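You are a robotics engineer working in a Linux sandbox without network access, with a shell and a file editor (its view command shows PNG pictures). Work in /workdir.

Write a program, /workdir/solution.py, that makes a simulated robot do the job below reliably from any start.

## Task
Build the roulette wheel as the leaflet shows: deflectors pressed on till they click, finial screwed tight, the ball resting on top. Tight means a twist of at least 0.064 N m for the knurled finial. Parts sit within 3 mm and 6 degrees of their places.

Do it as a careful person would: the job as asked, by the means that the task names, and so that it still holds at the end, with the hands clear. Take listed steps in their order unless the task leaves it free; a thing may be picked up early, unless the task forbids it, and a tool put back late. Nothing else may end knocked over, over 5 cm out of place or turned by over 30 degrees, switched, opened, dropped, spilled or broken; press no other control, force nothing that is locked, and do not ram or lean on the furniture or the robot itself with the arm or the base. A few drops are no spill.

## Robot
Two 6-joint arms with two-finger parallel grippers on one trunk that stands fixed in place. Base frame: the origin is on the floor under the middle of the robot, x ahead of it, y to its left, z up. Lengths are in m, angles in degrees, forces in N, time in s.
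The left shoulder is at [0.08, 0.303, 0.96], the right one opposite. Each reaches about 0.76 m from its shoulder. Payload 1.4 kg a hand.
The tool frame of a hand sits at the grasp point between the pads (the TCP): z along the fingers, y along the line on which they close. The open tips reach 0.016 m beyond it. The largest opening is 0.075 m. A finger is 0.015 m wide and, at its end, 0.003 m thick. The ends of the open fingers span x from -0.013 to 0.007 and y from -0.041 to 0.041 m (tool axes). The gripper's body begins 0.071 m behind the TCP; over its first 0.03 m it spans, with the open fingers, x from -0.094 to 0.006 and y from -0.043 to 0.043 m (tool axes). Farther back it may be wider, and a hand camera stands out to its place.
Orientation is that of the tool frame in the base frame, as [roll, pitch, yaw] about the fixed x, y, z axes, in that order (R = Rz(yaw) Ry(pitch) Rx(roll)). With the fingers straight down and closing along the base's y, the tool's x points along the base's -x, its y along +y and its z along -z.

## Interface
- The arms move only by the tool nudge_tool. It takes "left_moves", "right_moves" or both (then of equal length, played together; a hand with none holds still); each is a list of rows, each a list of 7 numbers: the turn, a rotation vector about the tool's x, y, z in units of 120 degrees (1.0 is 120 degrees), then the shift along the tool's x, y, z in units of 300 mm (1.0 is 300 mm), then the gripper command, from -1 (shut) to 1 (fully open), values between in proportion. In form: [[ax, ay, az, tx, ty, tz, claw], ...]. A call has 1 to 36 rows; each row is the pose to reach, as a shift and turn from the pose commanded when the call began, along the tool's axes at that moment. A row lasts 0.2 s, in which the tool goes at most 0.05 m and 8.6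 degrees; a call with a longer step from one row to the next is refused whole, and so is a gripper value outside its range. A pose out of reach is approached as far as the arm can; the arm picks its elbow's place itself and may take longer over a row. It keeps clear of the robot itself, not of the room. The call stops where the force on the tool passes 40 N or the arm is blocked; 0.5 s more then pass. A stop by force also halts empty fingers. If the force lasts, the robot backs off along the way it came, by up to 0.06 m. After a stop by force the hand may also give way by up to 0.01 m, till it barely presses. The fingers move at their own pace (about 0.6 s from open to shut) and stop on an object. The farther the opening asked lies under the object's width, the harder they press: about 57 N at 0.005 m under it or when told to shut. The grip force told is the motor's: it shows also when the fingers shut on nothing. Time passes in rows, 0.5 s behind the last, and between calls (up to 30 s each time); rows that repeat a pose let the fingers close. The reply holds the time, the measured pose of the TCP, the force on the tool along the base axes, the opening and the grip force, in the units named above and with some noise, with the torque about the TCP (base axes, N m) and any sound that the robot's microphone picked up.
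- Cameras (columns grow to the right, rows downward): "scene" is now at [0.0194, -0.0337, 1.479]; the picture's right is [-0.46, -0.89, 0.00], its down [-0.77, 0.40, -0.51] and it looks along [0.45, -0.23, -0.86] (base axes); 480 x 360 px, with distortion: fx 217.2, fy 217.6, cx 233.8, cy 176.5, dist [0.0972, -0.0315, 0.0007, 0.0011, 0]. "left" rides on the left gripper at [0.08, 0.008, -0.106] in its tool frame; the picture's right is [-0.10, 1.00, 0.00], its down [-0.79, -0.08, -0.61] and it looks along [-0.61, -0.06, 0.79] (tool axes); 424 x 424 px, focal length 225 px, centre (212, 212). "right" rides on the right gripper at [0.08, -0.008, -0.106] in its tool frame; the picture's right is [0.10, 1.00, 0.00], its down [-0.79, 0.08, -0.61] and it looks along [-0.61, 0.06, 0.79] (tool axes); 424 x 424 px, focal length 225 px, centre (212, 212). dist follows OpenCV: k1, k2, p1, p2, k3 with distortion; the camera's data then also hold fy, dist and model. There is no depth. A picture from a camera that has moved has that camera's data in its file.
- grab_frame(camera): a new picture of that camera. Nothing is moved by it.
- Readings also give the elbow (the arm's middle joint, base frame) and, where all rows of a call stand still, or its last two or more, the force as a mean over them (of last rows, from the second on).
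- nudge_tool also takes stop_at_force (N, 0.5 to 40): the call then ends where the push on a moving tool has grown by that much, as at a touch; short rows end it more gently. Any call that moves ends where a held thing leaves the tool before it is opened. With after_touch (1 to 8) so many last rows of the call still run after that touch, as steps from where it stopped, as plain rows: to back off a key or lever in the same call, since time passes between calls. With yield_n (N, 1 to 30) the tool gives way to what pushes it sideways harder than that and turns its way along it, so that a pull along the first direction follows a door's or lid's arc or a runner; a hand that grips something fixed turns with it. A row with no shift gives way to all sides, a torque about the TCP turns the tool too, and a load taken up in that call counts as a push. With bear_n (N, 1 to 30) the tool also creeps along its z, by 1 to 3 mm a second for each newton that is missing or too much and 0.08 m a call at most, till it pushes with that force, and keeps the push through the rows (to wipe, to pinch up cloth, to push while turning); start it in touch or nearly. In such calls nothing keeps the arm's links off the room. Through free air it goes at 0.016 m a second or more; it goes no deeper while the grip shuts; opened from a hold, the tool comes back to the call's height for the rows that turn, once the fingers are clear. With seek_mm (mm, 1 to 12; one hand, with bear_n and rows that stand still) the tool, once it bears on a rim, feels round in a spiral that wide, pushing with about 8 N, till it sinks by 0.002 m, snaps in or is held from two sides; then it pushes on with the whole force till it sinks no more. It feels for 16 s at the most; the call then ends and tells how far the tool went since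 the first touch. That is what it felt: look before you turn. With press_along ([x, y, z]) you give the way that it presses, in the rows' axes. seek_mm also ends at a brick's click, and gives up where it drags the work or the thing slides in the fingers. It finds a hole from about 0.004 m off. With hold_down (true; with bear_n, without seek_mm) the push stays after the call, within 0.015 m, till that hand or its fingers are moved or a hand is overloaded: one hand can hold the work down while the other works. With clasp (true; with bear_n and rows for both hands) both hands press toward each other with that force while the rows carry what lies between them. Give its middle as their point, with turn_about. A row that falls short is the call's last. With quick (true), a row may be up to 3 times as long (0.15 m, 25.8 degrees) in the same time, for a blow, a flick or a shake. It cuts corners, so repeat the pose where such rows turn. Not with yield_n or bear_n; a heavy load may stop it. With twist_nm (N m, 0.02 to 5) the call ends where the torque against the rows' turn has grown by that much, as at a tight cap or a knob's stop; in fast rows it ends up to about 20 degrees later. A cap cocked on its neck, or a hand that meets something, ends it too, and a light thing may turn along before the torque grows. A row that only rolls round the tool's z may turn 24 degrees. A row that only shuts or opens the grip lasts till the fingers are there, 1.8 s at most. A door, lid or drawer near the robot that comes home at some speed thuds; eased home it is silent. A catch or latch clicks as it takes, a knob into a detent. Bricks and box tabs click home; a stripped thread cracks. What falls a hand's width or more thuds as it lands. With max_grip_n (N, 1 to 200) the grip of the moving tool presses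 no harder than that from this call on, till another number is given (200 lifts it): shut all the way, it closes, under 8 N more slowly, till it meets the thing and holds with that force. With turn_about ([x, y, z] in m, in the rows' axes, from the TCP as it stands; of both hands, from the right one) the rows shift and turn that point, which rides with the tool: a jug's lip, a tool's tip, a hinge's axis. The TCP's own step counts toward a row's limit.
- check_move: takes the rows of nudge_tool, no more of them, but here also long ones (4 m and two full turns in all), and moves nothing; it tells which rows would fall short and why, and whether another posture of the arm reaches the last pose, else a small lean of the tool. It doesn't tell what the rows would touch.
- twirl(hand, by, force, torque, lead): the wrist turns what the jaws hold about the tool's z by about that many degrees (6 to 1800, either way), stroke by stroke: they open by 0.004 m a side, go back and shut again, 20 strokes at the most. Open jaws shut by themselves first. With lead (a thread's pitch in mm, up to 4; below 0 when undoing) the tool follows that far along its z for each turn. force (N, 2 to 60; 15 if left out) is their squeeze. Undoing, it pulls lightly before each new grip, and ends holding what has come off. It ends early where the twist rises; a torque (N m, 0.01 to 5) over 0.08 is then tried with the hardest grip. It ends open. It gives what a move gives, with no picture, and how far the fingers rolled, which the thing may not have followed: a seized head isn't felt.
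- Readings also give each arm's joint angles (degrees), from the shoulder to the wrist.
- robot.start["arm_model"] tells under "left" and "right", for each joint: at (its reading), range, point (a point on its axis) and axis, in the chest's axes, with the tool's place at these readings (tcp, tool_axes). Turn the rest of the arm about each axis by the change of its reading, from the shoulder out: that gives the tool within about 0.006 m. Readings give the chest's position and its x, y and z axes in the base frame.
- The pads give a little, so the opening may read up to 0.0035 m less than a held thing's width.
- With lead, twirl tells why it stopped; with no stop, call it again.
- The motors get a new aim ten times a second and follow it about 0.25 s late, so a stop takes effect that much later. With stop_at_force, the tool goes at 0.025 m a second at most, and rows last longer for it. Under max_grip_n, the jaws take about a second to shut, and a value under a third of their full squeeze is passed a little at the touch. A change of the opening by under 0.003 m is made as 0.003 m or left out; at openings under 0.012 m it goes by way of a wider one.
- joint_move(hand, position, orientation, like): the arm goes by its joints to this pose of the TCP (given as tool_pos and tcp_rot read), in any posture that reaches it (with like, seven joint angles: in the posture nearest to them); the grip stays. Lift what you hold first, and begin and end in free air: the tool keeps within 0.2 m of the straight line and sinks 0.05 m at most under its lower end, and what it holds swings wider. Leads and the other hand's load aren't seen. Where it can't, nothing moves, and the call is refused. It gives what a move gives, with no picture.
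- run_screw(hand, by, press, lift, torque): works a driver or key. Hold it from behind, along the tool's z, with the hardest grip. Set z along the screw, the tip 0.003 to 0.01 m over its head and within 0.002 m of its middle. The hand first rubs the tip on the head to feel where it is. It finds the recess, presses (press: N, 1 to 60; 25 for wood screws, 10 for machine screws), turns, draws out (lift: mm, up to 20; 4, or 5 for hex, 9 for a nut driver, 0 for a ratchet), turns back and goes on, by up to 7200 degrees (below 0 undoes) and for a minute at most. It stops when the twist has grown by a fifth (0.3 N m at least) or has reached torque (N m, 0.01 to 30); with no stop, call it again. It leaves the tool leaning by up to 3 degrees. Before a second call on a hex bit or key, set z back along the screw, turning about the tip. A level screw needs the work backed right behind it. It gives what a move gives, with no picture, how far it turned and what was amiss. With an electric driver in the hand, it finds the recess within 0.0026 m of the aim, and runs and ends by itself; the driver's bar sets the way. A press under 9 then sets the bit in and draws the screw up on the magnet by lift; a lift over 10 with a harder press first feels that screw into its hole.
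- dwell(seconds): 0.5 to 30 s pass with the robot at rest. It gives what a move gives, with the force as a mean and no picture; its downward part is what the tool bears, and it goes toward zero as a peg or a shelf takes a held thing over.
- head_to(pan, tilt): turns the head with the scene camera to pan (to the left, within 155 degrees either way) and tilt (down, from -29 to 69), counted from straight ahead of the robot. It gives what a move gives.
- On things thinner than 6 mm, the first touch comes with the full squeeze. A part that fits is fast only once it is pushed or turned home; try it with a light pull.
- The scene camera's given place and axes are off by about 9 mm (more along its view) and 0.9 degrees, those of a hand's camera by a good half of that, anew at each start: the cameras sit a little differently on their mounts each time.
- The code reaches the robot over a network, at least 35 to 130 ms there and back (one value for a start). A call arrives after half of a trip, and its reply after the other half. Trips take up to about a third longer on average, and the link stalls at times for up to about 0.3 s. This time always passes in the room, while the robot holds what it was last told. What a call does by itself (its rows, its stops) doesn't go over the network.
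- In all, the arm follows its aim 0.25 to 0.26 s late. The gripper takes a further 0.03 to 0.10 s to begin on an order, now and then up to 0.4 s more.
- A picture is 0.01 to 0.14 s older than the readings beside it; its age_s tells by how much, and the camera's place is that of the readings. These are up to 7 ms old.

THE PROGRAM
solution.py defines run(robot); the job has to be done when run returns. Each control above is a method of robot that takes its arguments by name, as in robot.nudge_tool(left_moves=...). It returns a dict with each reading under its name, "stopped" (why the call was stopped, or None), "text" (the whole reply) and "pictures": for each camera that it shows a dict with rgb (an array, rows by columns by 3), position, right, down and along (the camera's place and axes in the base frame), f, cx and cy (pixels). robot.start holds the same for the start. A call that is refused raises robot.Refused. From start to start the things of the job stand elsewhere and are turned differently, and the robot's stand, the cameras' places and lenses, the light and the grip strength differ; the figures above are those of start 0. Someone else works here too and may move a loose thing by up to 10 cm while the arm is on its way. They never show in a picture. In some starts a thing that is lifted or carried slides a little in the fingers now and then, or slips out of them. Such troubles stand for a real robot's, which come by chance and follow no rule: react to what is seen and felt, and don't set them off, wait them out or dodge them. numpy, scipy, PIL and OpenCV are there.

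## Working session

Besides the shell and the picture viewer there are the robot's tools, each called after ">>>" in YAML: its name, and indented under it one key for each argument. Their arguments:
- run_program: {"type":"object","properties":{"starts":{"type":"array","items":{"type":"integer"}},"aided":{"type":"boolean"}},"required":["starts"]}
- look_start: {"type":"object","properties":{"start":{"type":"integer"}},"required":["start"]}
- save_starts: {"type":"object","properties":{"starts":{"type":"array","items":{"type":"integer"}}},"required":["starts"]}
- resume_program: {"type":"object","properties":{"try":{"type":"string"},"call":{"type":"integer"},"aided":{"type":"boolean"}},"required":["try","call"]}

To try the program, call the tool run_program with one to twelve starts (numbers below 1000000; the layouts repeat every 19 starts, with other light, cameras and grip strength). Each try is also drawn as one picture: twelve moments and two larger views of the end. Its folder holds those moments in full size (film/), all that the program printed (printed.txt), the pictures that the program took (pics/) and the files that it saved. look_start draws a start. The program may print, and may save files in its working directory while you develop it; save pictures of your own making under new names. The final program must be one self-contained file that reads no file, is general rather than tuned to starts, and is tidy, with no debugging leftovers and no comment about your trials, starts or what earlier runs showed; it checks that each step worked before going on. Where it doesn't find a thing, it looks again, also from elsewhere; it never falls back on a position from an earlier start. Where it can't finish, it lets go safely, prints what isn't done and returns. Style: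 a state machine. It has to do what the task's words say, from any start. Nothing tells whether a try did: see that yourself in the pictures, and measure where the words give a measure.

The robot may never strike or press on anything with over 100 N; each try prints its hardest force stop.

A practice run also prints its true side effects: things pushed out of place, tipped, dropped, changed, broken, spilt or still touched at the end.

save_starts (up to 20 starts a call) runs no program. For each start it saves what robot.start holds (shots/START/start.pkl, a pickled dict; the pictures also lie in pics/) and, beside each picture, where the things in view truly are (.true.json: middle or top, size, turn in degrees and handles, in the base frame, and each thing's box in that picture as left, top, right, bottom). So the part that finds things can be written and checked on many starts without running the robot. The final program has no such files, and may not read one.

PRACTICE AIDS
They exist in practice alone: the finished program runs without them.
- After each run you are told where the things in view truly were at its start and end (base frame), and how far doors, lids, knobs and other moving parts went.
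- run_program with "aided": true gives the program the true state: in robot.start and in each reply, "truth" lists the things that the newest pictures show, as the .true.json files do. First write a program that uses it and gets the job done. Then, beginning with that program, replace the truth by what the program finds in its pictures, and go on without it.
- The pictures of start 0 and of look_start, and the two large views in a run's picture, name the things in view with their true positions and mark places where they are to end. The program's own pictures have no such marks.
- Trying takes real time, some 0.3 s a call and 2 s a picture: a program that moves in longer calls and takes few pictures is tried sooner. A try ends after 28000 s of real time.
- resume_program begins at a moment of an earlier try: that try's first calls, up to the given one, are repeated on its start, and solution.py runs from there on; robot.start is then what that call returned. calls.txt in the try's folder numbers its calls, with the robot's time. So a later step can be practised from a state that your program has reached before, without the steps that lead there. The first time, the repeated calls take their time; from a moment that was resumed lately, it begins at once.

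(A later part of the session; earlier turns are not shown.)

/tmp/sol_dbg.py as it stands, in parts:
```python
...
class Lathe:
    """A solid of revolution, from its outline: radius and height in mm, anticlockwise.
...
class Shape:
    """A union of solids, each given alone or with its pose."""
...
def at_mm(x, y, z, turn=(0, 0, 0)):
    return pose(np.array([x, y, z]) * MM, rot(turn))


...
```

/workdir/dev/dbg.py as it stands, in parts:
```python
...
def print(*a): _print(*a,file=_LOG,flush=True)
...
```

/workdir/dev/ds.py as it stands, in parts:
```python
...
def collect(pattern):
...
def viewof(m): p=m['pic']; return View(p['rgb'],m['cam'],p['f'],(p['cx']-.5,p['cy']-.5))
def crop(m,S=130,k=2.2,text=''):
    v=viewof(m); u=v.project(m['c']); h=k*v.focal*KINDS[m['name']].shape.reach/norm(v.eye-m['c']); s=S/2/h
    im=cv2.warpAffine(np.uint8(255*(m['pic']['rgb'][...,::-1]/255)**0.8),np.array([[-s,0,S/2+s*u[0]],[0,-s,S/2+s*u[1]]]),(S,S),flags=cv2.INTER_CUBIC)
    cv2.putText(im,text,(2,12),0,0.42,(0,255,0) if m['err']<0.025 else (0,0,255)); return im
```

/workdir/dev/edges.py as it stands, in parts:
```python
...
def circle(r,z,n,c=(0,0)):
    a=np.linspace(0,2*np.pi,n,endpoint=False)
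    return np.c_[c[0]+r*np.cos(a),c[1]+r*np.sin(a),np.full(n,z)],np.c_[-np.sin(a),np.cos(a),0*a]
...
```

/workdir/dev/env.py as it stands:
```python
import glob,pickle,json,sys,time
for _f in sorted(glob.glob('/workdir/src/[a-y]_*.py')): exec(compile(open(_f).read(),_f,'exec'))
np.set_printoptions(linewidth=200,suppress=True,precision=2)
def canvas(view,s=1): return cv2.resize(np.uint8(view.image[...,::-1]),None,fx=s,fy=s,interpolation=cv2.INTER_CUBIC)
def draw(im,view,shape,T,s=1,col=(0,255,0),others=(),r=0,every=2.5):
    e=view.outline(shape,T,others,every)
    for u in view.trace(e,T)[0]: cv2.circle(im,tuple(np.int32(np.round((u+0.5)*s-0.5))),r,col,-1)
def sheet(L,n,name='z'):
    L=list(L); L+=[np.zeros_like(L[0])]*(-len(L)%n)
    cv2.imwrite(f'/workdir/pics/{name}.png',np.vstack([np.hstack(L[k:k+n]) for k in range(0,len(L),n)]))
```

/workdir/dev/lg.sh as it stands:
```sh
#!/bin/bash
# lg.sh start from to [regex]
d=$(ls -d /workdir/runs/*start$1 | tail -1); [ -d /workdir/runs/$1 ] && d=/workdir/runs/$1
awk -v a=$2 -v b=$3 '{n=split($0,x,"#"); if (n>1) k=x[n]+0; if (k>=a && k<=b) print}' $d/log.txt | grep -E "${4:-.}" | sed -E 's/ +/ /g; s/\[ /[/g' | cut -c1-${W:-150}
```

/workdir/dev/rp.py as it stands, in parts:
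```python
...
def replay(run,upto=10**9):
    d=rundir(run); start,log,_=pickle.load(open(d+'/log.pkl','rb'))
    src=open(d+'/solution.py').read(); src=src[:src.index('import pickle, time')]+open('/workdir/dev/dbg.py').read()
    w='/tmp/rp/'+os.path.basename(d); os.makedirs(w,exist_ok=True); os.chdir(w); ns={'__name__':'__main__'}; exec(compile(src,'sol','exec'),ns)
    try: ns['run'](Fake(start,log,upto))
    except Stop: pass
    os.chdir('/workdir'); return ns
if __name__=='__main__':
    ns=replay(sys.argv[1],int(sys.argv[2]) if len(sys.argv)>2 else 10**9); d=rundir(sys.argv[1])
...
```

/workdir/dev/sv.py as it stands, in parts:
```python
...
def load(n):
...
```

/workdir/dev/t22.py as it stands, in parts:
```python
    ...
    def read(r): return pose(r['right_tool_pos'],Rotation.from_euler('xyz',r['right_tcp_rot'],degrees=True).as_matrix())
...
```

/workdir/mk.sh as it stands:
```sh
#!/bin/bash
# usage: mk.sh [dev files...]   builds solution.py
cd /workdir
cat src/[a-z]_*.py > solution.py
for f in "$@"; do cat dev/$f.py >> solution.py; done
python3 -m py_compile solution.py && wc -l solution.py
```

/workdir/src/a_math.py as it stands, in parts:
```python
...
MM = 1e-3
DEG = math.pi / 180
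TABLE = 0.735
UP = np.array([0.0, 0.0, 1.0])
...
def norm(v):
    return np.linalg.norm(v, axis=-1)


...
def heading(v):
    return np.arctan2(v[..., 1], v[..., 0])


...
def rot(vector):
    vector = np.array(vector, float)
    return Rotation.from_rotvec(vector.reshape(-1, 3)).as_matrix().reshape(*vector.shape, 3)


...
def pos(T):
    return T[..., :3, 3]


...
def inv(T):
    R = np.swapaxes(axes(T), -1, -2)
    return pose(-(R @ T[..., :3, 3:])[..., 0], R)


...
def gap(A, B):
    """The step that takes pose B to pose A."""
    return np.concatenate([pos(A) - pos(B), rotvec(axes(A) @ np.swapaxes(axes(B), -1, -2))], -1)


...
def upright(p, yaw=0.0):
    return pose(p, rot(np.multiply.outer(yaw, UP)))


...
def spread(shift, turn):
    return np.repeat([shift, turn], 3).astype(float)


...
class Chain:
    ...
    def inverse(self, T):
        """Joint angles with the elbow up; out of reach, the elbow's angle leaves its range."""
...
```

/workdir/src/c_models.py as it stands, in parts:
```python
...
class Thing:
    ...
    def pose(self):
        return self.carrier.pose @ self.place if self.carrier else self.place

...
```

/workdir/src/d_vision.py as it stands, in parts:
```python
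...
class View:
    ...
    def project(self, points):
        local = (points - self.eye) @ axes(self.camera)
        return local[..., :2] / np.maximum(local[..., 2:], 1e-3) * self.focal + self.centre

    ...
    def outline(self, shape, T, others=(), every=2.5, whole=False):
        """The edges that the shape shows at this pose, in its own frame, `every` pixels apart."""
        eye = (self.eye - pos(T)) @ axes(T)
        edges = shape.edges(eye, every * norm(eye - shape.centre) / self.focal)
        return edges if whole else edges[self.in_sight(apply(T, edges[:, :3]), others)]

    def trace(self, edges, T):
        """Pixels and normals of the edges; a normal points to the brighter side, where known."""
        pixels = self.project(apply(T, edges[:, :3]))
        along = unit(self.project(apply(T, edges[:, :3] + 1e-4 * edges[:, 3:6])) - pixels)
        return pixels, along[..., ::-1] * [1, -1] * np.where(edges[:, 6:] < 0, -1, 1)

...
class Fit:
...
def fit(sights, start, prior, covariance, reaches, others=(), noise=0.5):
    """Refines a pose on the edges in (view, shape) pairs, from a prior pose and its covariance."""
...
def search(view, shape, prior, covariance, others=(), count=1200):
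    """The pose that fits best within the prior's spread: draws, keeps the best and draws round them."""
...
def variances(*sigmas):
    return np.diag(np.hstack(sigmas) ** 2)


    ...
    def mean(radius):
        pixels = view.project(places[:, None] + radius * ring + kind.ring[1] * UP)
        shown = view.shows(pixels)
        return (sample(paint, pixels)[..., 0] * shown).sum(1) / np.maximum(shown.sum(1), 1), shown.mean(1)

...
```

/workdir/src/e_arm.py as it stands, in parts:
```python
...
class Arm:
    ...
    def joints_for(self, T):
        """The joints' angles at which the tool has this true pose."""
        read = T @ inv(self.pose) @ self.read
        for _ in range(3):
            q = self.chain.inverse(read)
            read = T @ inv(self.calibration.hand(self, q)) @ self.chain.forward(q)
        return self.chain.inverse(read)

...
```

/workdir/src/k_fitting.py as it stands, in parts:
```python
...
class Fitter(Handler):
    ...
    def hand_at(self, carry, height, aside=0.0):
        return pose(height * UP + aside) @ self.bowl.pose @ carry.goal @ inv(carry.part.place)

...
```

```bash
cd /workdir; python3 dev/ov.py 15 50 462 462@ 48 46; python3 - <<'E'
import glob,json
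for f in sorted(glob.glob('shots/15/pics/*.true.json'))[:1]:
    for t in json.load(open(f)) if isinstance(json.load(open(f)),list) else json.load(open(f)).values(): print(t if 'finial' in str(t) or 'cross' in str(t) else '',end='')
E
```

```text
[{'name': 'roulette bowl', 'centre': [0.375, -0.38, 0.797], 'size': [0.278, 0.278, 0.124], 'yaw': -90.0, 'tilt': 0, 'foot_top_z': [0.735, 0.859]}, {'name': 'white spacer', 'centre': [0.338, -0.559, 0.741], 'size': [0.022, 0.022, 0.012], 'yaw': -76.0, 'tilt': 0, 'foot_top_z': [0.735, 0.747]}, {'name': 'ball bearing', 'centre': [0.298, -0.679, 0.74], 'size': [0.03, 0.03, 0.01], 'yaw': -31.0, 'tilt': 0, 'foot_top_z': [0.735, 0.745]}, {'name': 'numbered wheel', 'centre': [0.444, -0.718, 0.752], 'size': [0.17, 0.17, 0.034], 'yaw': -169.0, 'tilt': 0, 'foot_top_z': [0.735, 0.769]}, {'name': 'wooden cone', 'centre': [0.325, -0.126, 0.749], 'size': [0.098, 0.098, 0.028], 'yaw': -59.0, 'tilt': 0, 'foot_top_z': [0.735, 0.763]}, {'name': 'brass turret', 'centre': [0.523, -0.015, 0.747], 'size': [0.036, 0.036, 0.025], 'yaw': 5.0, 'tilt': 0, 'foot_top_z': [0.735, 0.76], 'box': [37, 229, 62, 249]}, {'name': 'cross handle', 'centre': [0.514, -0.181, 0.74], 'size': [0.071, 0.071, 0.011], 'yaw': -100.0, 'tilt': 0, 'foot_top_z': [0.735, 0.746]}, {'name': 'red collar', 'centre': [0.407, 0.037, 0.738], 'size': [0.02, 0.02, 0.007], 'yaw': 24.0, 'tilt': 0, 'foot_top_z': [0.735, 0.742], 'box': [35, 180, 50, 192]}, {'name': 'roulette ball', 'centre': [0.295, -0.596, 0.753], 'size': [0.016, 0.016, 0.016], 'yaw': -97.0, 'tilt': 0, 'foot_top_z': [0.745, 0.761]}, {'name': 'knurled finial', 'centre': [0.551, -0.179, 0.748], 'size': [0.026, 0.026, 0.024], 'yaw': -53.0, 'tilt': 90, 'foot_top_z': [0.732, 0.763]}, {'name': 'diamond deflector', 'centre': [0.575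, -0.087, 0.74], 'size': [0.025, 0.012, 0.01], 'yaw': 179.0, 'tilt': 0, 'foot_top_z': [0.735, 0.746], 'box': [29, 251, 39, 261]}, {'name': 'diamond deflector', 'centre': [0.44, -0.081, 0.74], 'size': [0.025, 0.012, 0.01], 'yaw': 49.0, 'tilt': 0, 'foot_top_z': [0.735, 0.746]}, {'name': 'diamond deflector', 'centre': [0.352, 0.048, 0.74], 'size': [0.025, 0.012, 0.01], 'yaw': -29.0, 'tilt': 0, 'foot_top_z': [0.735, 0.746], 'box': [22, 147, 35, 163]}, {'name': 'ball stand', 'centre': [0.295, -0.596, 0.741], 'size': [0.032, 0.032, 0.012], 'yaw': -97.0, 'tilt': 0, 'foot_top_z': [0.735, 0.747]}, {'name': 'brown chip carrier', 'centre': [0.506, 0.67, 0.87], 'size': [0.166, 0.11, 0.271], 'yaw': -60.0, 'tilt': 0, 'foot_top_z': [0.735, 1.006], 'handles': [[0.506, 0.67, 1.0]], 'box': [352, 169, 424, 310]}, {'name': 'roulette leaflet', 'centre': [0.673, -0.481, 0.868], 'size': [0.42, 0.193, 0.265], 'yaw': -85.0, 'tilt': 0, 'foot_top_z': [0.735, 1.0], 'box': [0, 292, 13, 304]}]
```

View /workdir/pics/z.png

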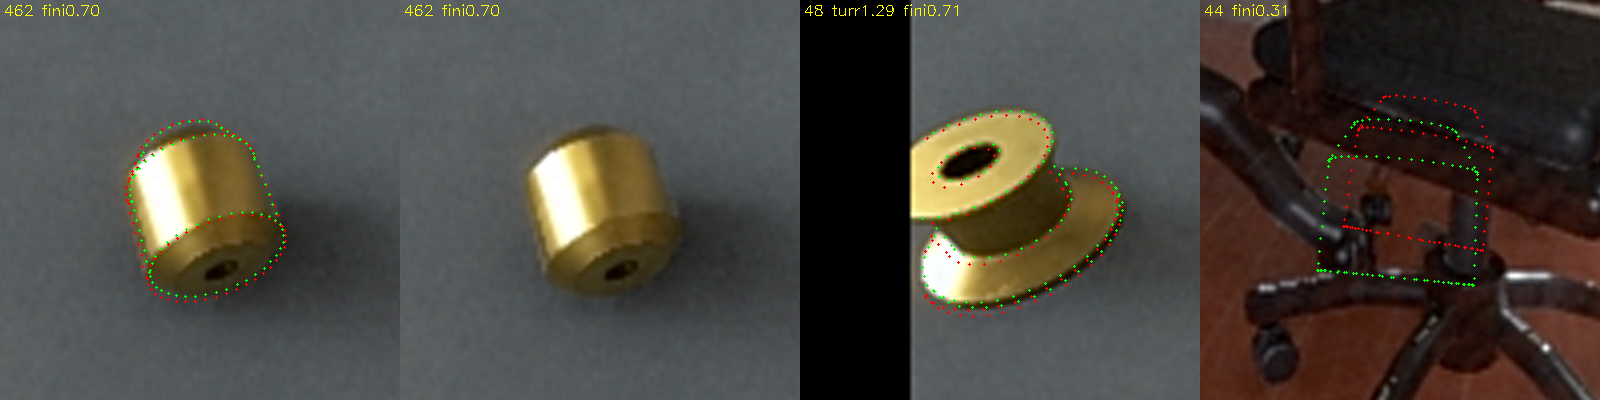

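```bash
cd /workdir; cat > dev/t1.py <<'E'
exec(open('/workdir/dev/ds.py').read())
M=[m for m in collect('036_start15') if m['name']=='finial' and m['err']<0.02]
N=[m for m in collect('036_start14')+collect('036_start5')+collect('036_start0') if m['name']=='finial' and m['err']<0.02]
print(len(M),len(N))
M.sort(key=lambda m:norm(pos(m['cam'])-m['c'])); N.sort(key=lambda m:norm(pos(m['cam'])-m['c']))
L=[crop(m,260,1.3,f"{m['call']} {m['score']:.2f} {norm(pos(m['cam'])-m['c'])*1e3:.0f}") for m in M[:12]+N[:12:2]]
sheet(L,6)
E
python3 dev/t1.py
```

```text
25 54
```

View /workdir/pics/z.png

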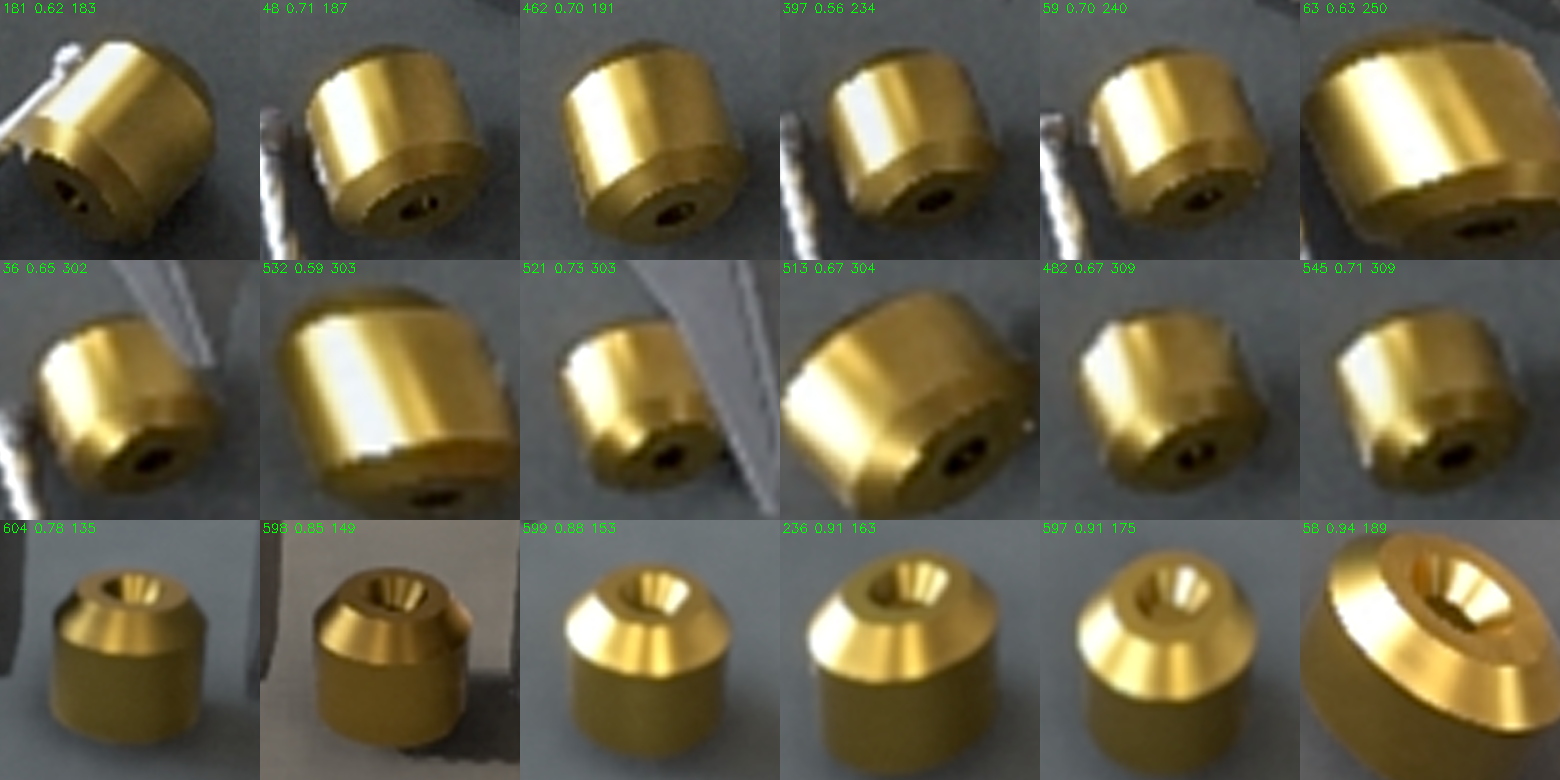

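```bash
cd /workdir; cat > dev/t1.py <<'E'
exec(open('/workdir/dev/ds.py').read())
from scipy.optimize import minimize
M=[m for m in collect('036_start15') if m['name']=='finial' and m['err']<0.02]
N=[m for m in collect('036_start14')+collect('036_start5')+collect('036_start0') if m['name']=='finial' and m['err']<0.02]
M.sort(key=lambda m:norm(pos(m['cam'])-m['c'])); N.sort(key=lambda m:norm(pos(m['cam'])-m['c']))
M=M[:6]; N=N[:14:2]
for m in M+N: m['v']=viewof(m)
def shape(p): 
    rb,hb,hs,rt,rc,R=p
    return Shape(Lathe((3,0,0),(rb,0,0),(R,hb,0),(R,hs,0),(rt,24,0),(rc,24,0),(0,18),(0,14),(3,14)))
def ev(p,show=False):
    s=shape(p); out=[]
    for m in M+N:
        lying=any(m is x for x in M)
        T=m['T']
        if lying:
            best=None
            for fl in (0,1):
                T1=T@at_mm(0,0,24,(math.pi,0,0)) if fl else T
                f=fit([(m['v'],s)],T1,T1,variances([3*MM,3*MM,.3*MM,4*DEG,4*DEG,4*DEG]),(2.5,2,1.5,1.5))
                if best is None or f.score>best.score: best=f; m['fl']=fl
            f=best
        else: f=fit([(m['v'],s)],T,T,variances([3*MM,3*MM,.3*MM,.5*DEG,.5*DEG,1*DEG]),(2.5,2,1.5,1.5))
        out.append(f.score); m['f']=f
    if show: print(np.array(p),np.round(out,2),np.mean(out),[m['fl'] for m in M])
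    return np.mean(out)
p=np.array([9.5,3,17.4,9.2,5.5,13.1]); b=ev(p,1)
for st in (0.8,0.4,0.4,0.2):
    for k in range(5):
        for sg in (1,-1):
            q=p.copy(); q[k]+=sg*st; e=ev(q)
            if e>b: p,b=q,e; break
    ev(p,1)
s=shape(p); L=[]
for m in M+N[:6]:
    v=m['v']; u=v.project(m['c']); h=1.3*v.focal*0.02/norm(v.eye-m['c']); S=260; sc=S/2/h
    A=np.array([[-sc,0,S/2+sc*u[0]],[0,-sc,S/2+sc*u[1]]])
    im=cv2.warpAffine(np.uint8(255*(m['pic']['rgb'][...,::-1]/255)**0.8),A,(S,S),flags=cv2.INTER_CUBIC)
    for w in v.trace(v.outline(s,m['f'].pose,every=1.5),m['f'].pose)[0]@A[:,:2].T+A[:,2]: cv2.circle(im,tuple(np.int32(np.round(w))),1,(255,0,0),-1)
    L.append(im)
sheet(L,6)
E
OMP_NUM_THREADS=1 python3 dev/t1.py
```

```text
[ 9.5  3.  17.4  9.2  5.5 13.1] [0.43 0.43 0.45 0.46 0.45 0.43 0.78 0.79 0.82 0.83 0.84 0.86 0.79] 0.6431812185797127 [1, 0, 0, 0, 1, 0]
[10.3  2.2 18.2  9.2  5.5 13.1] [0.45 0.51 0.57 0.49 0.55 0.42 0.9  0.88 0.86 0.92 0.88 0.95 0.85] 0.7095187229958682 [0, 0, 0, 0, 0, 0]
[10.7  1.8 18.2  8.8  5.5 13.1] [0.51 0.52 0.58 0.48 0.55 0.5  0.89 0.86 0.88 0.94 0.89 0.96 0.88] 0.7259280156373717 [0, 0, 0, 0, 0, 0]
[11.1  1.4 18.2  8.8  5.5 13.1] [0.51 0.54 0.6  0.48 0.55 0.54 0.88 0.86 0.88 0.94 0.9  0.96 0.88] 0.7319732514123096 [0, 0, 0, 0, 0, 0]
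[11.3  1.4 18.2  8.8  5.7 13.1] [0.51 0.55 0.6  0.48 0.55 0.54 0.87 0.87 0.88 0.94 0.9  0.96 0.88] 0.7338314787582247 [0, 0, 0, 0, 0, 0]
```

View /workdir/pics/z.png

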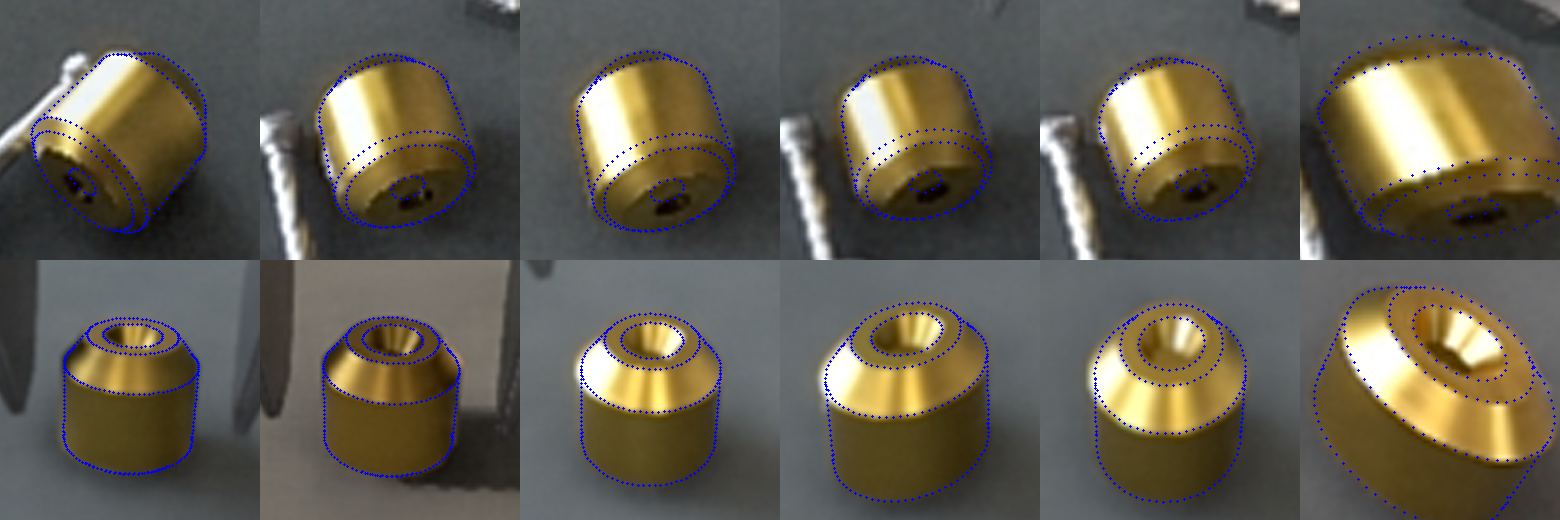

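```bash
cd /workdir; python3 - <<'E'
import re
s=open('dev/t1.py').read()
a=s.index("        if lying:"); b=s.index("        else: f=fit")
s=s[:a]+"""        if lying:
            ax=T[:3,2]; R=rot(UP*heading(ax))@rot([0,math.pi/2,0]); ray=m['c']-pos(m['cam']); c=pos(m['cam'])+ray*(TABLE+.013-m['cam'][2,3])/ray[2]
            T1=pose(c-R[:,2]*0.012,R); m['fl']=round(m['c'][2],4)
            C=variances([2*MM,2*MM,.3*MM,.3*DEG,.3*DEG,6*DEG]); f=search(m['v'],s,T1,C,count=400)
"""+s[b:]
s=s.replace("p=np.array([9.5,3,17.4,9.2,5.5,13.1])","p=np.array([9.2,3,18,9,5.6,13.05])").replace("(0.8,0.4,0.4,0.2)","(0.6,0.3,0.3)")
open('dev/t1.py','w').write(s)
E
OMP_NUM_THREADS=1 python3 dev/t1.py
```

```text
[ 9.2   3.   18.    9.    5.6  13.05] [0.56 0.64 0.67 0.5  0.65 0.61 0.87 0.81 0.85 0.89 0.84 0.9  0.81] 0.7391393332616855 [np.float64(0.7435), np.float64(0.7417), np.float64(0.7404), np.float64(0.7439), np.float64(0.7378), np.float64(0.7426)]
[ 8.6   2.4  18.6   9.    5.6  13.05] [0.62 0.73 0.74 0.57 0.71 0.68 0.9  0.85 0.84 0.91 0.85 0.94 0.84] 0.7841919090639056 [np.float64(0.7435), np.float64(0.7417), np.float64(0.7404), np.float64(0.7439), np.float64(0.7378), np.float64(0.7426)]
[ 8.6   2.4  18.6   9.    5.6  13.05] [0.62 0.73 0.74 0.57 0.71 0.68 0.9  0.85 0.84 0.91 0.85 0.94 0.84] 0.7841919090639056 [np.float64(0.7435), np.float64(0.7417), np.float64(0.7404), np.float64(0.7439), np.float64(0.7378), np.float64(0.7426)]
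[ 8.6   2.4  18.6   9.    5.6  13.05] [0.62 0.73 0.74 0.57 0.71 0.68 0.9  0.85 0.84 0.91 0.85 0.94 0.84] 0.7841919090639056 [np.float64(0.7435), np.float64(0.7417), np.float64(0.7404), np.float64(0.7439), np.float64(0.7378), np.float64(0.7426)]
```

View /workdir/pics/z.png

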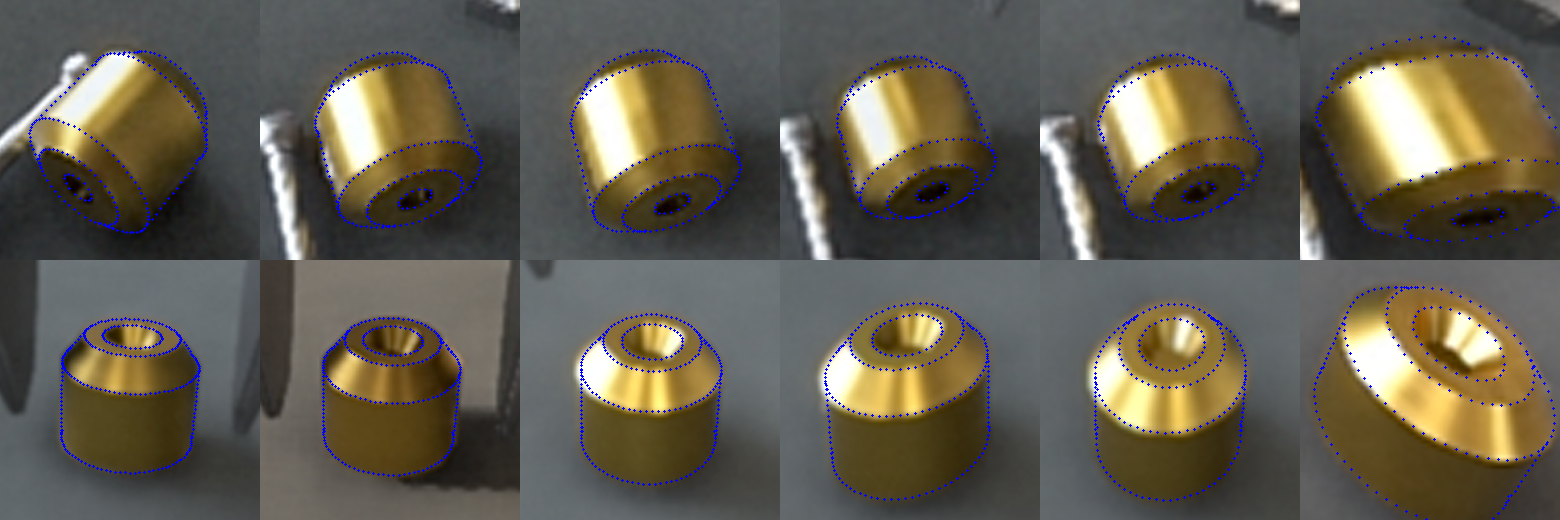

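```bash
cd /workdir; grep -n "carry bearing" runs/036_start0/log.txt; W=170 dev/lg.sh 0 255 310 'dab|rests|lower|feel|held|TRUTH|height|gripped|aligned' | head -50; cat dev/eng.py | head -30
```

```text
375:carry bearing 0.38 right 5.00 seat [0.   0.   0.02] #302
380:carry bearing 0.38 right 5.00 seat [0.   0.   0.02] #305
lower 0.00 [-0.05 1.25 0. ] [0.8 0.1 9. ] None #255
lower 0.00 [-0.42 1.98 -2.5 ] [0.3 0.6 14.1] snap None #256
height deflector 0.68 1.50 #261
 TRUTH diamond deflector [104. 1. 55.] yaw 0.0 tilt 0
 TRUTH diamond deflector [-1. 104. 55.] yaw 180.0 tilt 0
 TRUTH diamond deflector [1. -104. 55.] yaw 0.0 tilt 0
gripped 21.00 56.70 [-0.24 0.51 -0.6 -0.09 -0.02 -0.26] #274
held 1.30 60 [0.06 0.01 0. -0.03 1.66 0.05] #279
aligned 128.00 [-0.35 -0.41 0.11 0.22 0.24 0.01] #280
held 1.22 60 [0.03 0.03 -0.01 -0.05 1.41 0.08] #281
held 1.29 59 [-0.09 0.01 -0.02 -0. 1.2 0.01] #290
dab 0 [-1.93 0.67 106.95] [0. 0. 0.] [-2.4 0.6 0.2] #290
rests [-1.93 0.67 106.95] #290
lower 86.95 [-1.53 0.55 102.63] [-0.7 -0.2 11.1] snap None #291
feel [0.18 0.09 82.99] [-1. 0.5 -0.1] snap #292
lower 62.99 [0.26 0.3 62.58] [-1.1 -0.3 0.1] snap None #293
lower 42.58 [0.14 0.42 42.56] [0.3 -0.5 1. ] snap None #294
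lower 31.50 [0.17 0.43 32.8 ] [-0.2 -0.2 2.4] snap None #295
height spacer 1.32 1.00 #302
 TRUTH white spacer [0. 0. 14.] yaw -69.0 tilt 0
"""eng.py 'glob' name [min dabs]: true vs estimated offsets at each dab, in the hand's horizontal axes (x toward the camera)"""
exec(open('/workdir/dev/env.py').read())
import re,os
def vec(l): return [np.array(s.split(),float) for s in re.findall(r'\[(.*?)\]',l)]
for d in sorted(glob.glob('/workdir/runs/'+sys.argv[1])):
    start,log,_=pickle.load(open(d+'/log.pkl','rb')); f=d+'/log2.txt' if os.path.exists(d+'/log2.txt') else d+'/log.txt'
    L=open(f).read().split('\n'); out=[]; name=''
    for i,l in enumerate(L):
        if l.startswith('carry'): name=l.split()[1]
        if l.startswith('STATE FIT'): out.append([])
        if l.startswith('dab') and name==sys.argv[2]:
            k=int(l.split('#')[1]); est=vec(l)[0]; est2=vec(L[i+1])[0]
            n,kw,r,_=log[k-1]; side=kw['camera']; r={**log[k-2][2],**r}
            bw=[t for q in log[:k] for t in q[2].get('truth') or [] if 'bowl' in t['name']][-1]
            S=sorted([t for t in r['truth'] if {'cross':'handle'}.get(name,name) in t['name']],key=lambda t:norm(np.subtract(t['centre'],r[side+'_tool_pos'])))
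            if not S: continue
            c=np.array(S[0]['centre']); goals=np.array(bw['centre'])+(0.104 if name=='deflector' else 0)*level(QUARTERS+bw['yaw']*DEG); e=(c-goals[norm(goals-c).argmin()])*[1,1,0]
            R=Rotation.from_euler('xyz',r[side+'_tcp_rot'],degrees=True).as_matrix(); x=unit(R[:,0]*[1,1,0]); y=np.cross(x,UP)
            K=KINDS[name]; h=(c[2]-TABLE-K.seat-K.height/2)*1e3
            out[-1].append(f"#{k} true {e@x*1e3:4.1f},{e@y*1e3:4.1f} h{h:4.1f} t{S[0]['tilt']} y{wrap(S[0]['yaw']-bw['yaw'],180):.0f}| est {est@x:4.1f},{est@y:4.1f} h{est[2]:4.1f} -> {est2@x:4.1f},{est2@y:4.1f} Fz{r[side+'_force'][2]:.0f}")
    print(os.path.basename(d))
    for o in [o for o in out if len(o)>=int((sys.argv+[1])[3])]: print('  *','\n    '.join(o))
```

```bash
cd /workdir; W=170 dev/lg.sh 0 306 345 'dab|rests|lower|feel|held|TRUTH|height|gripped|aligned' | head -30; echo; grep -n "carry collar" runs/036_start15/log.txt;  W=170 dev/lg.sh 15 435 461 'dab|rests|lower|feel|held|TRUTH|height|gripped|aligned'; grep -h "^held" runs/036*/log.txt | awk '{gsub(/[\[\]]/," "); print $8}' | sort -n | awk '{a[NR]=$1} END{print a[1],a[int(NR*.05)],a[int(NR*.25)],a[int(NR/2)],a[int(NR*.75)],a[int(NR*.95)],a[NR]}'
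```

```text
gripped 28.80 57.40 [-1.25 -0.62 -1.4 0.12 -0.03 0.18] #315
held 0.90 128 [0.81 -0.01 0.12 0. 1.23 -0. ] #320
aligned 116.00 [-0.22 -0.74 0.64 0.07 -0.24 0.03] #321
held 0.93 129 [0.85 -0.05 0.13 0.01 1.33 -0.02] #322
held 0.86 128 [0.73 -0.05 0.1 0.01 1.03 -0.01] #325
dab 0 [-2.13 0.5 95.25] [0. 0. 0.] [-4.2 1.4 0.1] #325
rests [-2.13 0.5 95.25] #325
lower 75.25 [0.39 -0. 83.25] [1.7 -0.8 4.4] snap None #326
feel [0.04 0.02 81.95] [-1.7 -0.1 3.2] snap #327
lower 61.95 [0.19 0.06 80.95] [-1.9 1.1 8.8] snap None #328
feel [0.25 0.34 79.87] [-1.6 0.5 8.8] snap #329
lower 59.87 [0.43 0.66 79.78] [-0.2 -0.6 10.7] snap None #330
feel [0.36 0.61 79.58] [-1.7 0.7 11. ] snap #331
height bearing 0.89 103.00 #338
 TRUTH ball bearing [0. 0. 106.] yaw 29.0 tilt 2

453:carry collar 0.57 right 1.00 seat [0.  0.  0.1] #428
457:carry collar 0.57 right 1.00 seat [0.  0.  0.1] #430
gripped 18.50 56.50 [0.95 0.51 0.85 -0.04 0.31 -0.25] #441
held 0.92 48 [0.34 0.09 0.04 0.01 3.49 -0.01] #446
aligned 32.00 [0.11 -0.1 -0.76 0.17 -0.01 -0.17] #447
held 0.84 48 [0.18 -0.02 0.04 -0.04 3.02 0.04] #448
held 0.93 48 [-0.53 0.05 -0.14 0.02 1.25 -0.01] #451
dab 0 [0.18 -0.16 13.75] [0. 0. 0.] [-0.2 0.5 -0.4] #451
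rests [0.18 -0.16 13.75] #451
lower -4.00 [0.35 -0.25 4.54] [-1.4 0.9 6.2] snap None #452
feel [0.61 0.14 4.58] [-0.7 0.5 6. ] snap #453
lower -4.00 [0.64 0.13 4.53] [0.1 0.3 5.4] snap None #454
feel [0.64 0.13 4.53] [-1.4 0. 5.6] snap #455
height collar 0.65 4.00 #460
 TRUTH red collar [-0. -1. 112.] yaw 9.0 tilt 24
-8.83 -2.43 -0.12 0.59 1.28 3.74 5.27
```

```bash
cd /workdir; python3 dev/ov.py 0 0 338@ 325@ ; cp pics/z.png pics/z1.png; python3 dev/ov.py 15 70 460@ 451 ; python3 - <<'E'
import cv2,numpy as np
cv2.imwrite('/workdir/pics/z.png',np.hstack([cv2.imread('/workdir/pics/z1.png'),cv2.imread('/workdir/pics/z.png')]))
E
```

```text
(no output)
```

View /workdir/pics/z.png

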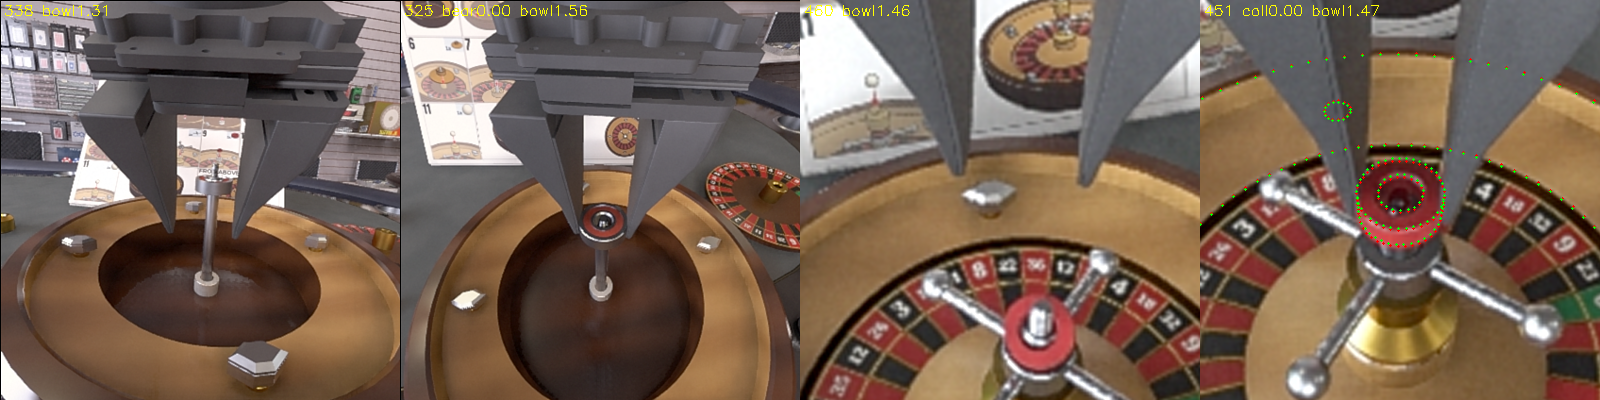

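```bash
cd /workdir; for n in deflector spacer bearing wheel cone turret cross collar finial ball; do echo -n "$n: "; grep -h "^height $n" runs/03[3-6]*/log.txt | awk '{printf "%s/%s ", $3,$4}'; echo; done; W=150 dev/lg.sh 5 620 720 'dab|rests|stroke|ends|STOP|block|STATE|held|FIT' | cut -c1-150 | head -60
```

```text
deflector: 0.75/-1.50 0.76/-1.00 0.64/1.50 0.68/1.50 0.70/0.50 0.69/0.50 0.53/2.50 0.65/1.50 0.77/-1.00 0.75/-1.50 0.65/1.50 0.70/0.00 0.77/-0.50 0.75/0.50 0.64/1.50 0.69/1.50 0.71/-1.50 0.72/-1.00 0.63/1.50 0.61/0.50 0.72/0.00 0.69/1.50 0.58/2.50 0.65/2.50 0.68/-1.50 0.75/-0.50 0.64/2.50 0.68/1.50 0.72/0.50 0.76/0.50 0.57/1.00 0.67/1.50 0.80/-0.50 0.78/1.50 0.53/1.50 0.70/0.50 0.74/-1.50 0.73/0.50 0.64/2.50 0.69/2.00 0.69/0.00 0.70/1.50 0.59/2.00 0.66/2.50 0.70/0.00 0.77/0.00 0.67/3.00 0.72/1.50 
spacer: 1.32/1.00 1.31/1.00 0.84/0.50 1.23/1.00 1.24/1.00 
bearing: 0.89/103.00 0.84/0.50 0.96/0.00 0.82/0.50 0.91/103.00 
wheel: 0.87/-0.50 0.87/-0.50 0.79/0.00 
cone: 1.06/0.50 1.07/0.50 0.92/0.50 
turret: 0.69/-1.00 0.66/-0.50 0.69/-0.50 
cross: 0.60/0.00 0.68/0.50 0.60/-0.50 
collar: 0.61/-1.00 0.65/4.00 0.57/-1.00 
finial: 0.55/-1.00 
ball: 1.17/-1.50 
held 0.68 103 [0.66 0.27 0.17 0.01 1.62 -0.1 ] #625
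dab 1 [1.59 0.3 9.32] [0. 0. 0.] [-0.1 -1.3 1.3] #625
rests [1.59 0.3 9.32] #625
held 0.63 104 [0.87 0.32 0.16 -0.03 2.34 0.29] #632
dab 2 [1.68 -0.1 5.89] [0. 0. 0.] [0.4 -1.4 -2.1] #632
rests [1.68 -0.1 5.89] #632
ends 95.00 -95.00 #632
stroke 0.00 -94.93 94.93 [-1.15 -2.53 6.45] [-2.8 -0.8 -8.7] [-0.03, -0.33, 0.09] None snap #633
stroke 95.82 -94.75 285.50 [-1.03 -1.3 3.46] [-2.1 2.7 -0.7] [-0.04, -0.16, 0.01] None snap #640
stroke 94.62 -94.81 474.93 [-0.86 -0.82 3.95] [-3. 3.3 -2. ] [-0.03, -0.17, 0.01] None snap #645
stroke 94.68 -94.31 663.91 [-0.61 -1.18 3.58] [-1.8 1.5 -1. ] [0.06, -0.06, 0.03] None snap #650
stroke 94.68 -94.57 853.16 [-1.12 -2.13 3.85] [-1.7 2.1 -0.1] [-0.07, -0.18, 0.04] None snap #654
stroke 94.78 -94.61 1042.55 [-1.09 -2.51 3.56] [-3.7 2.3 -0.2] [-0.06, -0.32, 0.04] None snap #658
stroke 94.88 -95.11 1232.53 [-1.23 -2.16 0.06] [-2.3 1.6 -0.5] [0.01, -0.2, 0.04] None snap #663
stroke 94.53 -94.91 1421.97 [-1.1 -2.85 1.58] [-2.2 2.4 0.4] [0.01, -0.13, 0.01] None snap #667
stroke 94.92 -94.61 1611.51 [-0.93 -1.91 1.07] [-2.1 2.9 0.8] [-0.03, -0.21, 0.0] None snap #672
stroke 94.87 -94.81 1801.20 [-0.89 -2.2 1.25] [-2.3 2.9 -0.4] [0.03, -0.1, 0.04] None snap #676
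stroke 94.53 -94.81 1990.54 [-1.03 -2.36 0.34] [-3.5 1.6 0.3] [-0.06, -0.18, 0.02] None snap #680
stroke 95.38 -94.85 2180.77 [-0.39 -2.18 0.11] [-1.7 3.5 1.6] [-0.09, -0.09, 0.04] None snap #684
 STOPPED stopped in row 9 (right hand): the torque grew by the amount asked; the commande call 689
stroke 94.48 41.56 2233.68 [-1.46 -0.32 0.16] [0.8 1.8 -0.1] [0.1, 0.06, -0.1] stopped in row 9 (right hand): the torque grew by the amount asked; the
blocked [36.15 35.14 11.65 10.79] [-3.7 -1.1 -2.6] #694
FIT: something is in the way of the right hand
STATE RECOVER 2 1183.60 cpu 132 #694
STATE CHOOSE 2 1185.80 cpu 132 #695
STATE SET_DOWN 2 1185.80 cpu 135 #695
held 0.16 145 [2.74 1.27 0.11 0.3 -0.1 -2.31] #696
STATE CHOOSE 2 1204.50 cpu 136 #705
STATE INSPECT 2 1204.50 cpu 137 #705
STATE CHOOSE 2 1214.90 cpu 138 #711
STATE SEARCH 2 1214.90 cpu 138 #711
STATE CHOOSE 2 1220.20 cpu 139 #715
STATE SEARCH 2 1220.20 cpu 139 #715
STATE SURVEY 2 1220.20 cpu 139 #715
```

```bash
cd /workdir; python3 - <<'E'
import pickle,numpy as np
start,log,marks=pickle.load(open('runs/036_start5/log.pkl','rb'))
np.set_printoptions(linewidth=200,suppress=True,precision=3)
for k in range(685,697):
    n,kw,r,_=log[k-1]
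    if n=='nudge_tool':
        rows=np.array(kw['right_moves']); print(k,len(rows),'last',rows[-1]*[120,120,120,300,300,300,1],{a:b for a,b in kw.items() if 'moves' not in a},r['right_tool_pos'],r['right_tcp_rot'],r['right_gripper_width'],r['right_force'])
    else: print(k,n)
print(log[688][2]['text'][:900])
E
grep -h "stroke" runs/036_start14/log.txt | tail -4 | cut -c1-140; tail -12 runs/036_start5/printed.txt | cut -c1-300
```

```text
685 2 last [ 0.     0.     0.     0.     0.     0.    -0.061] {} [0.3727, -0.3415, 0.8688] [-178.8, 31.9, 78.7] 0.0351 [-0.6, 0.6, 0.1]
686 29 last [ 89.564  -0.558 144.46    4.936  -2.947  -1.808  -0.061] {} [0.3715, -0.3381, 0.8685] [178.5, 31.1, -93.2] 0.0351 [-2.2, -0.2, 0.0]
687 1 last [-0.054  0.106  0.428  2.419 -0.26  -0.371 -0.061] {} [0.3719, -0.3407, 0.868] [177.9, 30.9, -93.7] 0.0351 [-1.2, 1.3, -0.9]
688 2 last [ 0.  0.  0.  0.  0.  0. -1.] {'max_grip_n': 16} [0.371, -0.3406, 0.8678] [177.7, 30.9, -93.8] 0.0252 [-1.6, 0.6, -0.4]
689 29 last [ -89.854    0.563 -145.166    1.773   -1.634   -2.675   -1.   ] {'twist_nm': 0.11} [0.3695, -0.338, 0.8656] [179.1, 30.7, -145.9] 0.0249 [0.8, 1.8, -0.1]
690 2 last [ 0.     0.     0.     0.     0.     0.    -0.061] {} [0.3692, -0.3383, 0.8656] [179.2, 30.6, -145.3] 0.0351 [-0.9, -0.2, 0.1]
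691 11 last [-29.259   3.064 -44.043  26.886  13.316 -11.33   -0.061] {} [0.3439, -0.3607, 0.8597] [177.0, 26.0, -94.5] 0.0351 [0.2, -4.2, -0.6]
692 6 last [  0.701  -3.822   0.166 -19.314 -18.327   3.043  -0.061] {} [0.3446, -0.3578, 0.8627] [172.9, 26.3, -98.1] 0.0348 [-2.5, -10.7, -0.3]
693 6 last [  2.251  -3.059  -3.542 -15.737 -18.483   3.896  -0.061] {} [0.3633, -0.3308, 0.8653] [176.4, 31.5, -93.8] 0.0348 [-3.0, -4.1, -1.3]
694 1 last [ 1.456  0.878  0.829  6.921 -5.609 -6.074 -0.061] {} [0.3647, -0.3316, 0.8664] [176.0, 31.8, -94.5] 0.0348 [-3.7, -1.1, -2.6]
695 8 last [ -4.985   1.974   3.061 -19.319  30.851 -32.755  -0.061] {} [0.3502, -0.3247, 0.907] [173.7, 33.4, -95.5] 0.0351 [-1.9, 0.3, 0.0]
696 grab_frame
clock: 1175.3
left_tool_pos: [0.1747, 0.464, 1.0667]
left_tcp_rot: [-179.8, 20.2, -124.9]
left_force: [0.9, 0.0, 0.4]
left_ft_torque: [-0.01, 0.01, -0.03]
left_gripper_width: 0.075
left_gripper_force: 0.2
left_joint angles: [-55.2, -20.7, 0.0, 101.0, 79.4, 89.8, -0.1]
left_elbow: [0.0181, 0.2401, 1.2073]
right_tool_pos: [0.3695, -0.338, 0.8656]
right_tcp_rot: [179.1, 30.7, -145.9]
right_force: [0.8, 1.8, -0.1]
right_ft_torque: [0.1, 0.06, -0.1]
right_gripper_width: 0.0249
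right_gripper_force: 15.9
right_joint angles: [-13.8, 3.0, 0.0, 130.1, 25.9, 67.1, -43.8]
right_elbow: [0.093, -0.3081, 1.224]
right joints allow a turn about the tool's z of: [170.0, -70.0]
chest position: [0.0002, -0.0001, 0.9599]
chest axes: [[1.0, 0.0, -0.0001], [0.0, 1.0, 0.0], [0.0001, 0.0, 1.0]]
head pan, tilt: [-30.5, 50.0]
stopped in row 9 (right hand): the torque grew by the amount asked; the commanded pose is
stroke 99.90 -99.51 1797.86 [-0.75 -1.54 -0.01] [-1.6 -0.4  1. ] [0.02, 0.03, 0.02] None snap #660
stroke 99.82 -99.84 1997.52 [-0.77 -0.39 -0.26] [-3.   1.1  0.1] [-0.03, -0.1, 0.02] None snap #665
stroke 99.81 -65.65 2162.98 [-0.05 -0.79  1.14] [ 0.5 -0.3  0.6] [-0.04, -0.01, -0.07] stopped in row 25 (right hand): the torque grew by th
stroke 99.99 98.12 2164.86 [-0.64  0.26 -0.22] [-1.   0.1 -0.7] [0.05, 0.14, -0.07] stopped in row 3 (right hand): the torque grew by the am
left ['finial', 'ball'] cpu 180
```

```bash
cd /workdir; cat > dev/t2.py <<'E'
import pickle,numpy as np
start,log,marks=pickle.load(open('runs/036_start5/log.pkl','rb'))
np.set_printoptions(linewidth=200,suppress=True,precision=2)
print(log[688][2]['stopped'])
for k in (686,691): print(k); print(np.array(log[k-1][1]['right_moves'])[:12]*[120,120,120,300,300,300,1])
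E
python3 dev/t2.py
```

```text
stopped in row 9 (right hand): the torque grew by the amount asked; the commanded pose is now the measured one
686
[[ -1.52  -0.02  -2.46  -1.38  -0.33  -1.86  -0.06]
 [ -5.1   -0.06  -8.3   -0.8   -0.92  -0.58  -0.06]
 [ -8.68  -0.08 -14.13  -0.15  -1.49   0.71  -0.06]
 [-12.26  -0.09 -19.97   0.56  -2.02   2.    -0.06]
 [-15.83  -0.08 -25.82   1.33  -2.51   3.25  -0.06]
 [-19.4   -0.05 -31.67   2.14  -2.94   4.43  -0.06]
 [-22.99  -0.01 -37.53   2.98  -3.33   5.51  -0.06]
 [-26.58   0.05 -43.41   3.82  -3.65   6.47  -0.06]
 [-30.2    0.12 -49.3    4.67  -3.92   7.29  -0.06]
 [-33.83   0.19 -55.2    5.49  -4.14   7.96  -0.06]
 [-37.47   0.27 -61.12   6.28  -4.31   8.48  -0.06]
 [-41.14   0.34 -67.05   7.03  -4.44   8.84  -0.06]]
691
[[ -0.49   3.66  -0.39  33.29  14.14  -4.63  -0.06]
 [ -3.81   3.64  -5.41  32.69  14.23  -5.12  -0.06]
 [ -7.13   3.61 -10.45  32.05  14.29  -5.72  -0.06]
 [-10.45   3.56 -15.49  31.36  14.3   -6.41  -0.06]
 [-13.79   3.51 -20.54  30.64  14.26  -7.18  -0.06]
 [-17.12   3.44 -25.6   29.88  14.17  -8.02  -0.06]
 [-20.45   3.35 -30.65  29.08  14.01  -8.91  -0.06]
 [-23.78   3.26 -35.71  28.27  13.8   -9.82  -0.06]
 [-27.1    3.14 -40.76  27.43  13.53 -10.74  -0.06]
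 [-28.76   3.08 -43.29  27.01  13.37 -11.19  -0.06]
 [-29.26   3.06 -44.04  26.89  13.32 -11.33  -0.06]]
```

```bash
cd /workdir; cat > dev/t2.py <<'E'
exec(open('/workdir/dev/rp.py').read().split("if __name__")[0])
import numpy as np
ns=replay(5,690); globals().update({k:v for k,v in ns.items() if not k.startswith('__')})
a=B.arms[0]; c=B.carry
print('sag',a.sag/DEG,'taken',a.taken_up/DEG,'q',a.q/DEG,'cmd',a.chain.inverse(a.command)/DEG)
H=B.bowl.pose@upright((0,0,0),41.56*DEG)@inv(B.bowl.pose)@B.hand_at(c,0)
print(gap(H,a.pose)/spread(MM,DEG), a.joints_for(H)/DEG)
E
time OMP_NUM_THREADS=1 python3 dev/t2.py; tail -3 /tmp/rp/036_start5/log.txt | cut -c1-200
```

```text
stroke 94.48 41.56 2233.68 [-1.46 -0.32  0.16] [ 0.8  1.8 -0.1] [0.1, 0.06, -0.1] stopped in row 9 (right hand): the torque grew by the amount asked; the commanded pose is now the measured one snap #6
sag [-1.69 -3.96  6.67 -0.25 -1.81 -0.66] taken [-0.01  0.32 -0.18  0.14  0.25  0.22] q [-13.79   2.94 130.05  26.21  22.98 -44.43] cmd [-13.73   2.87 130.18  25.89  22.89 -43.77]
[ 1.98  0.81 -0.04 -0.55  0.44 -0.49] [-13.18   3.33 129.5   26.29  21.94 -43.46]
real	1m40.290s
user	1m40.734s
sys	0m1.315s
```

```bash
cd /workdir; ./mk.sh dbg; diff runs/036_start5/solution.py solution.py; grep -n "sag" src/*.py
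```

```text
2062 solution.py
src/e_arm.py:141:        self.command, self.sag, self.taken_up = self.read, np.zeros(6), np.zeros(6)
src/e_arm.py:183:        """Runs through commanded poses, a row each.  In free air, notes how the joints sag."""
src/e_arm.py:197:            self.sag += 0.7 * (self.chain.inverse(self.command) - self.links - self.taken_up - self.sag)
src/e_arm.py:213:            if self.send(self.eased(lambda u: self.chain.forward(q + np.outer(u, goal + self.sag - q)), pace)):
src/e_arm.py:230:        return self.glide(self.chain.forward(goal + self.sag + take_up + give), pace, **options)
src/e_arm.py:240:        sag, misses = self.sag.copy(), [self.miss(T)]
src/e_arm.py:245:                self.sag = sag
src/k_fitting.py:118:            return arm.chain.forward(arm.joints_for(hands) + arm.sag)
```

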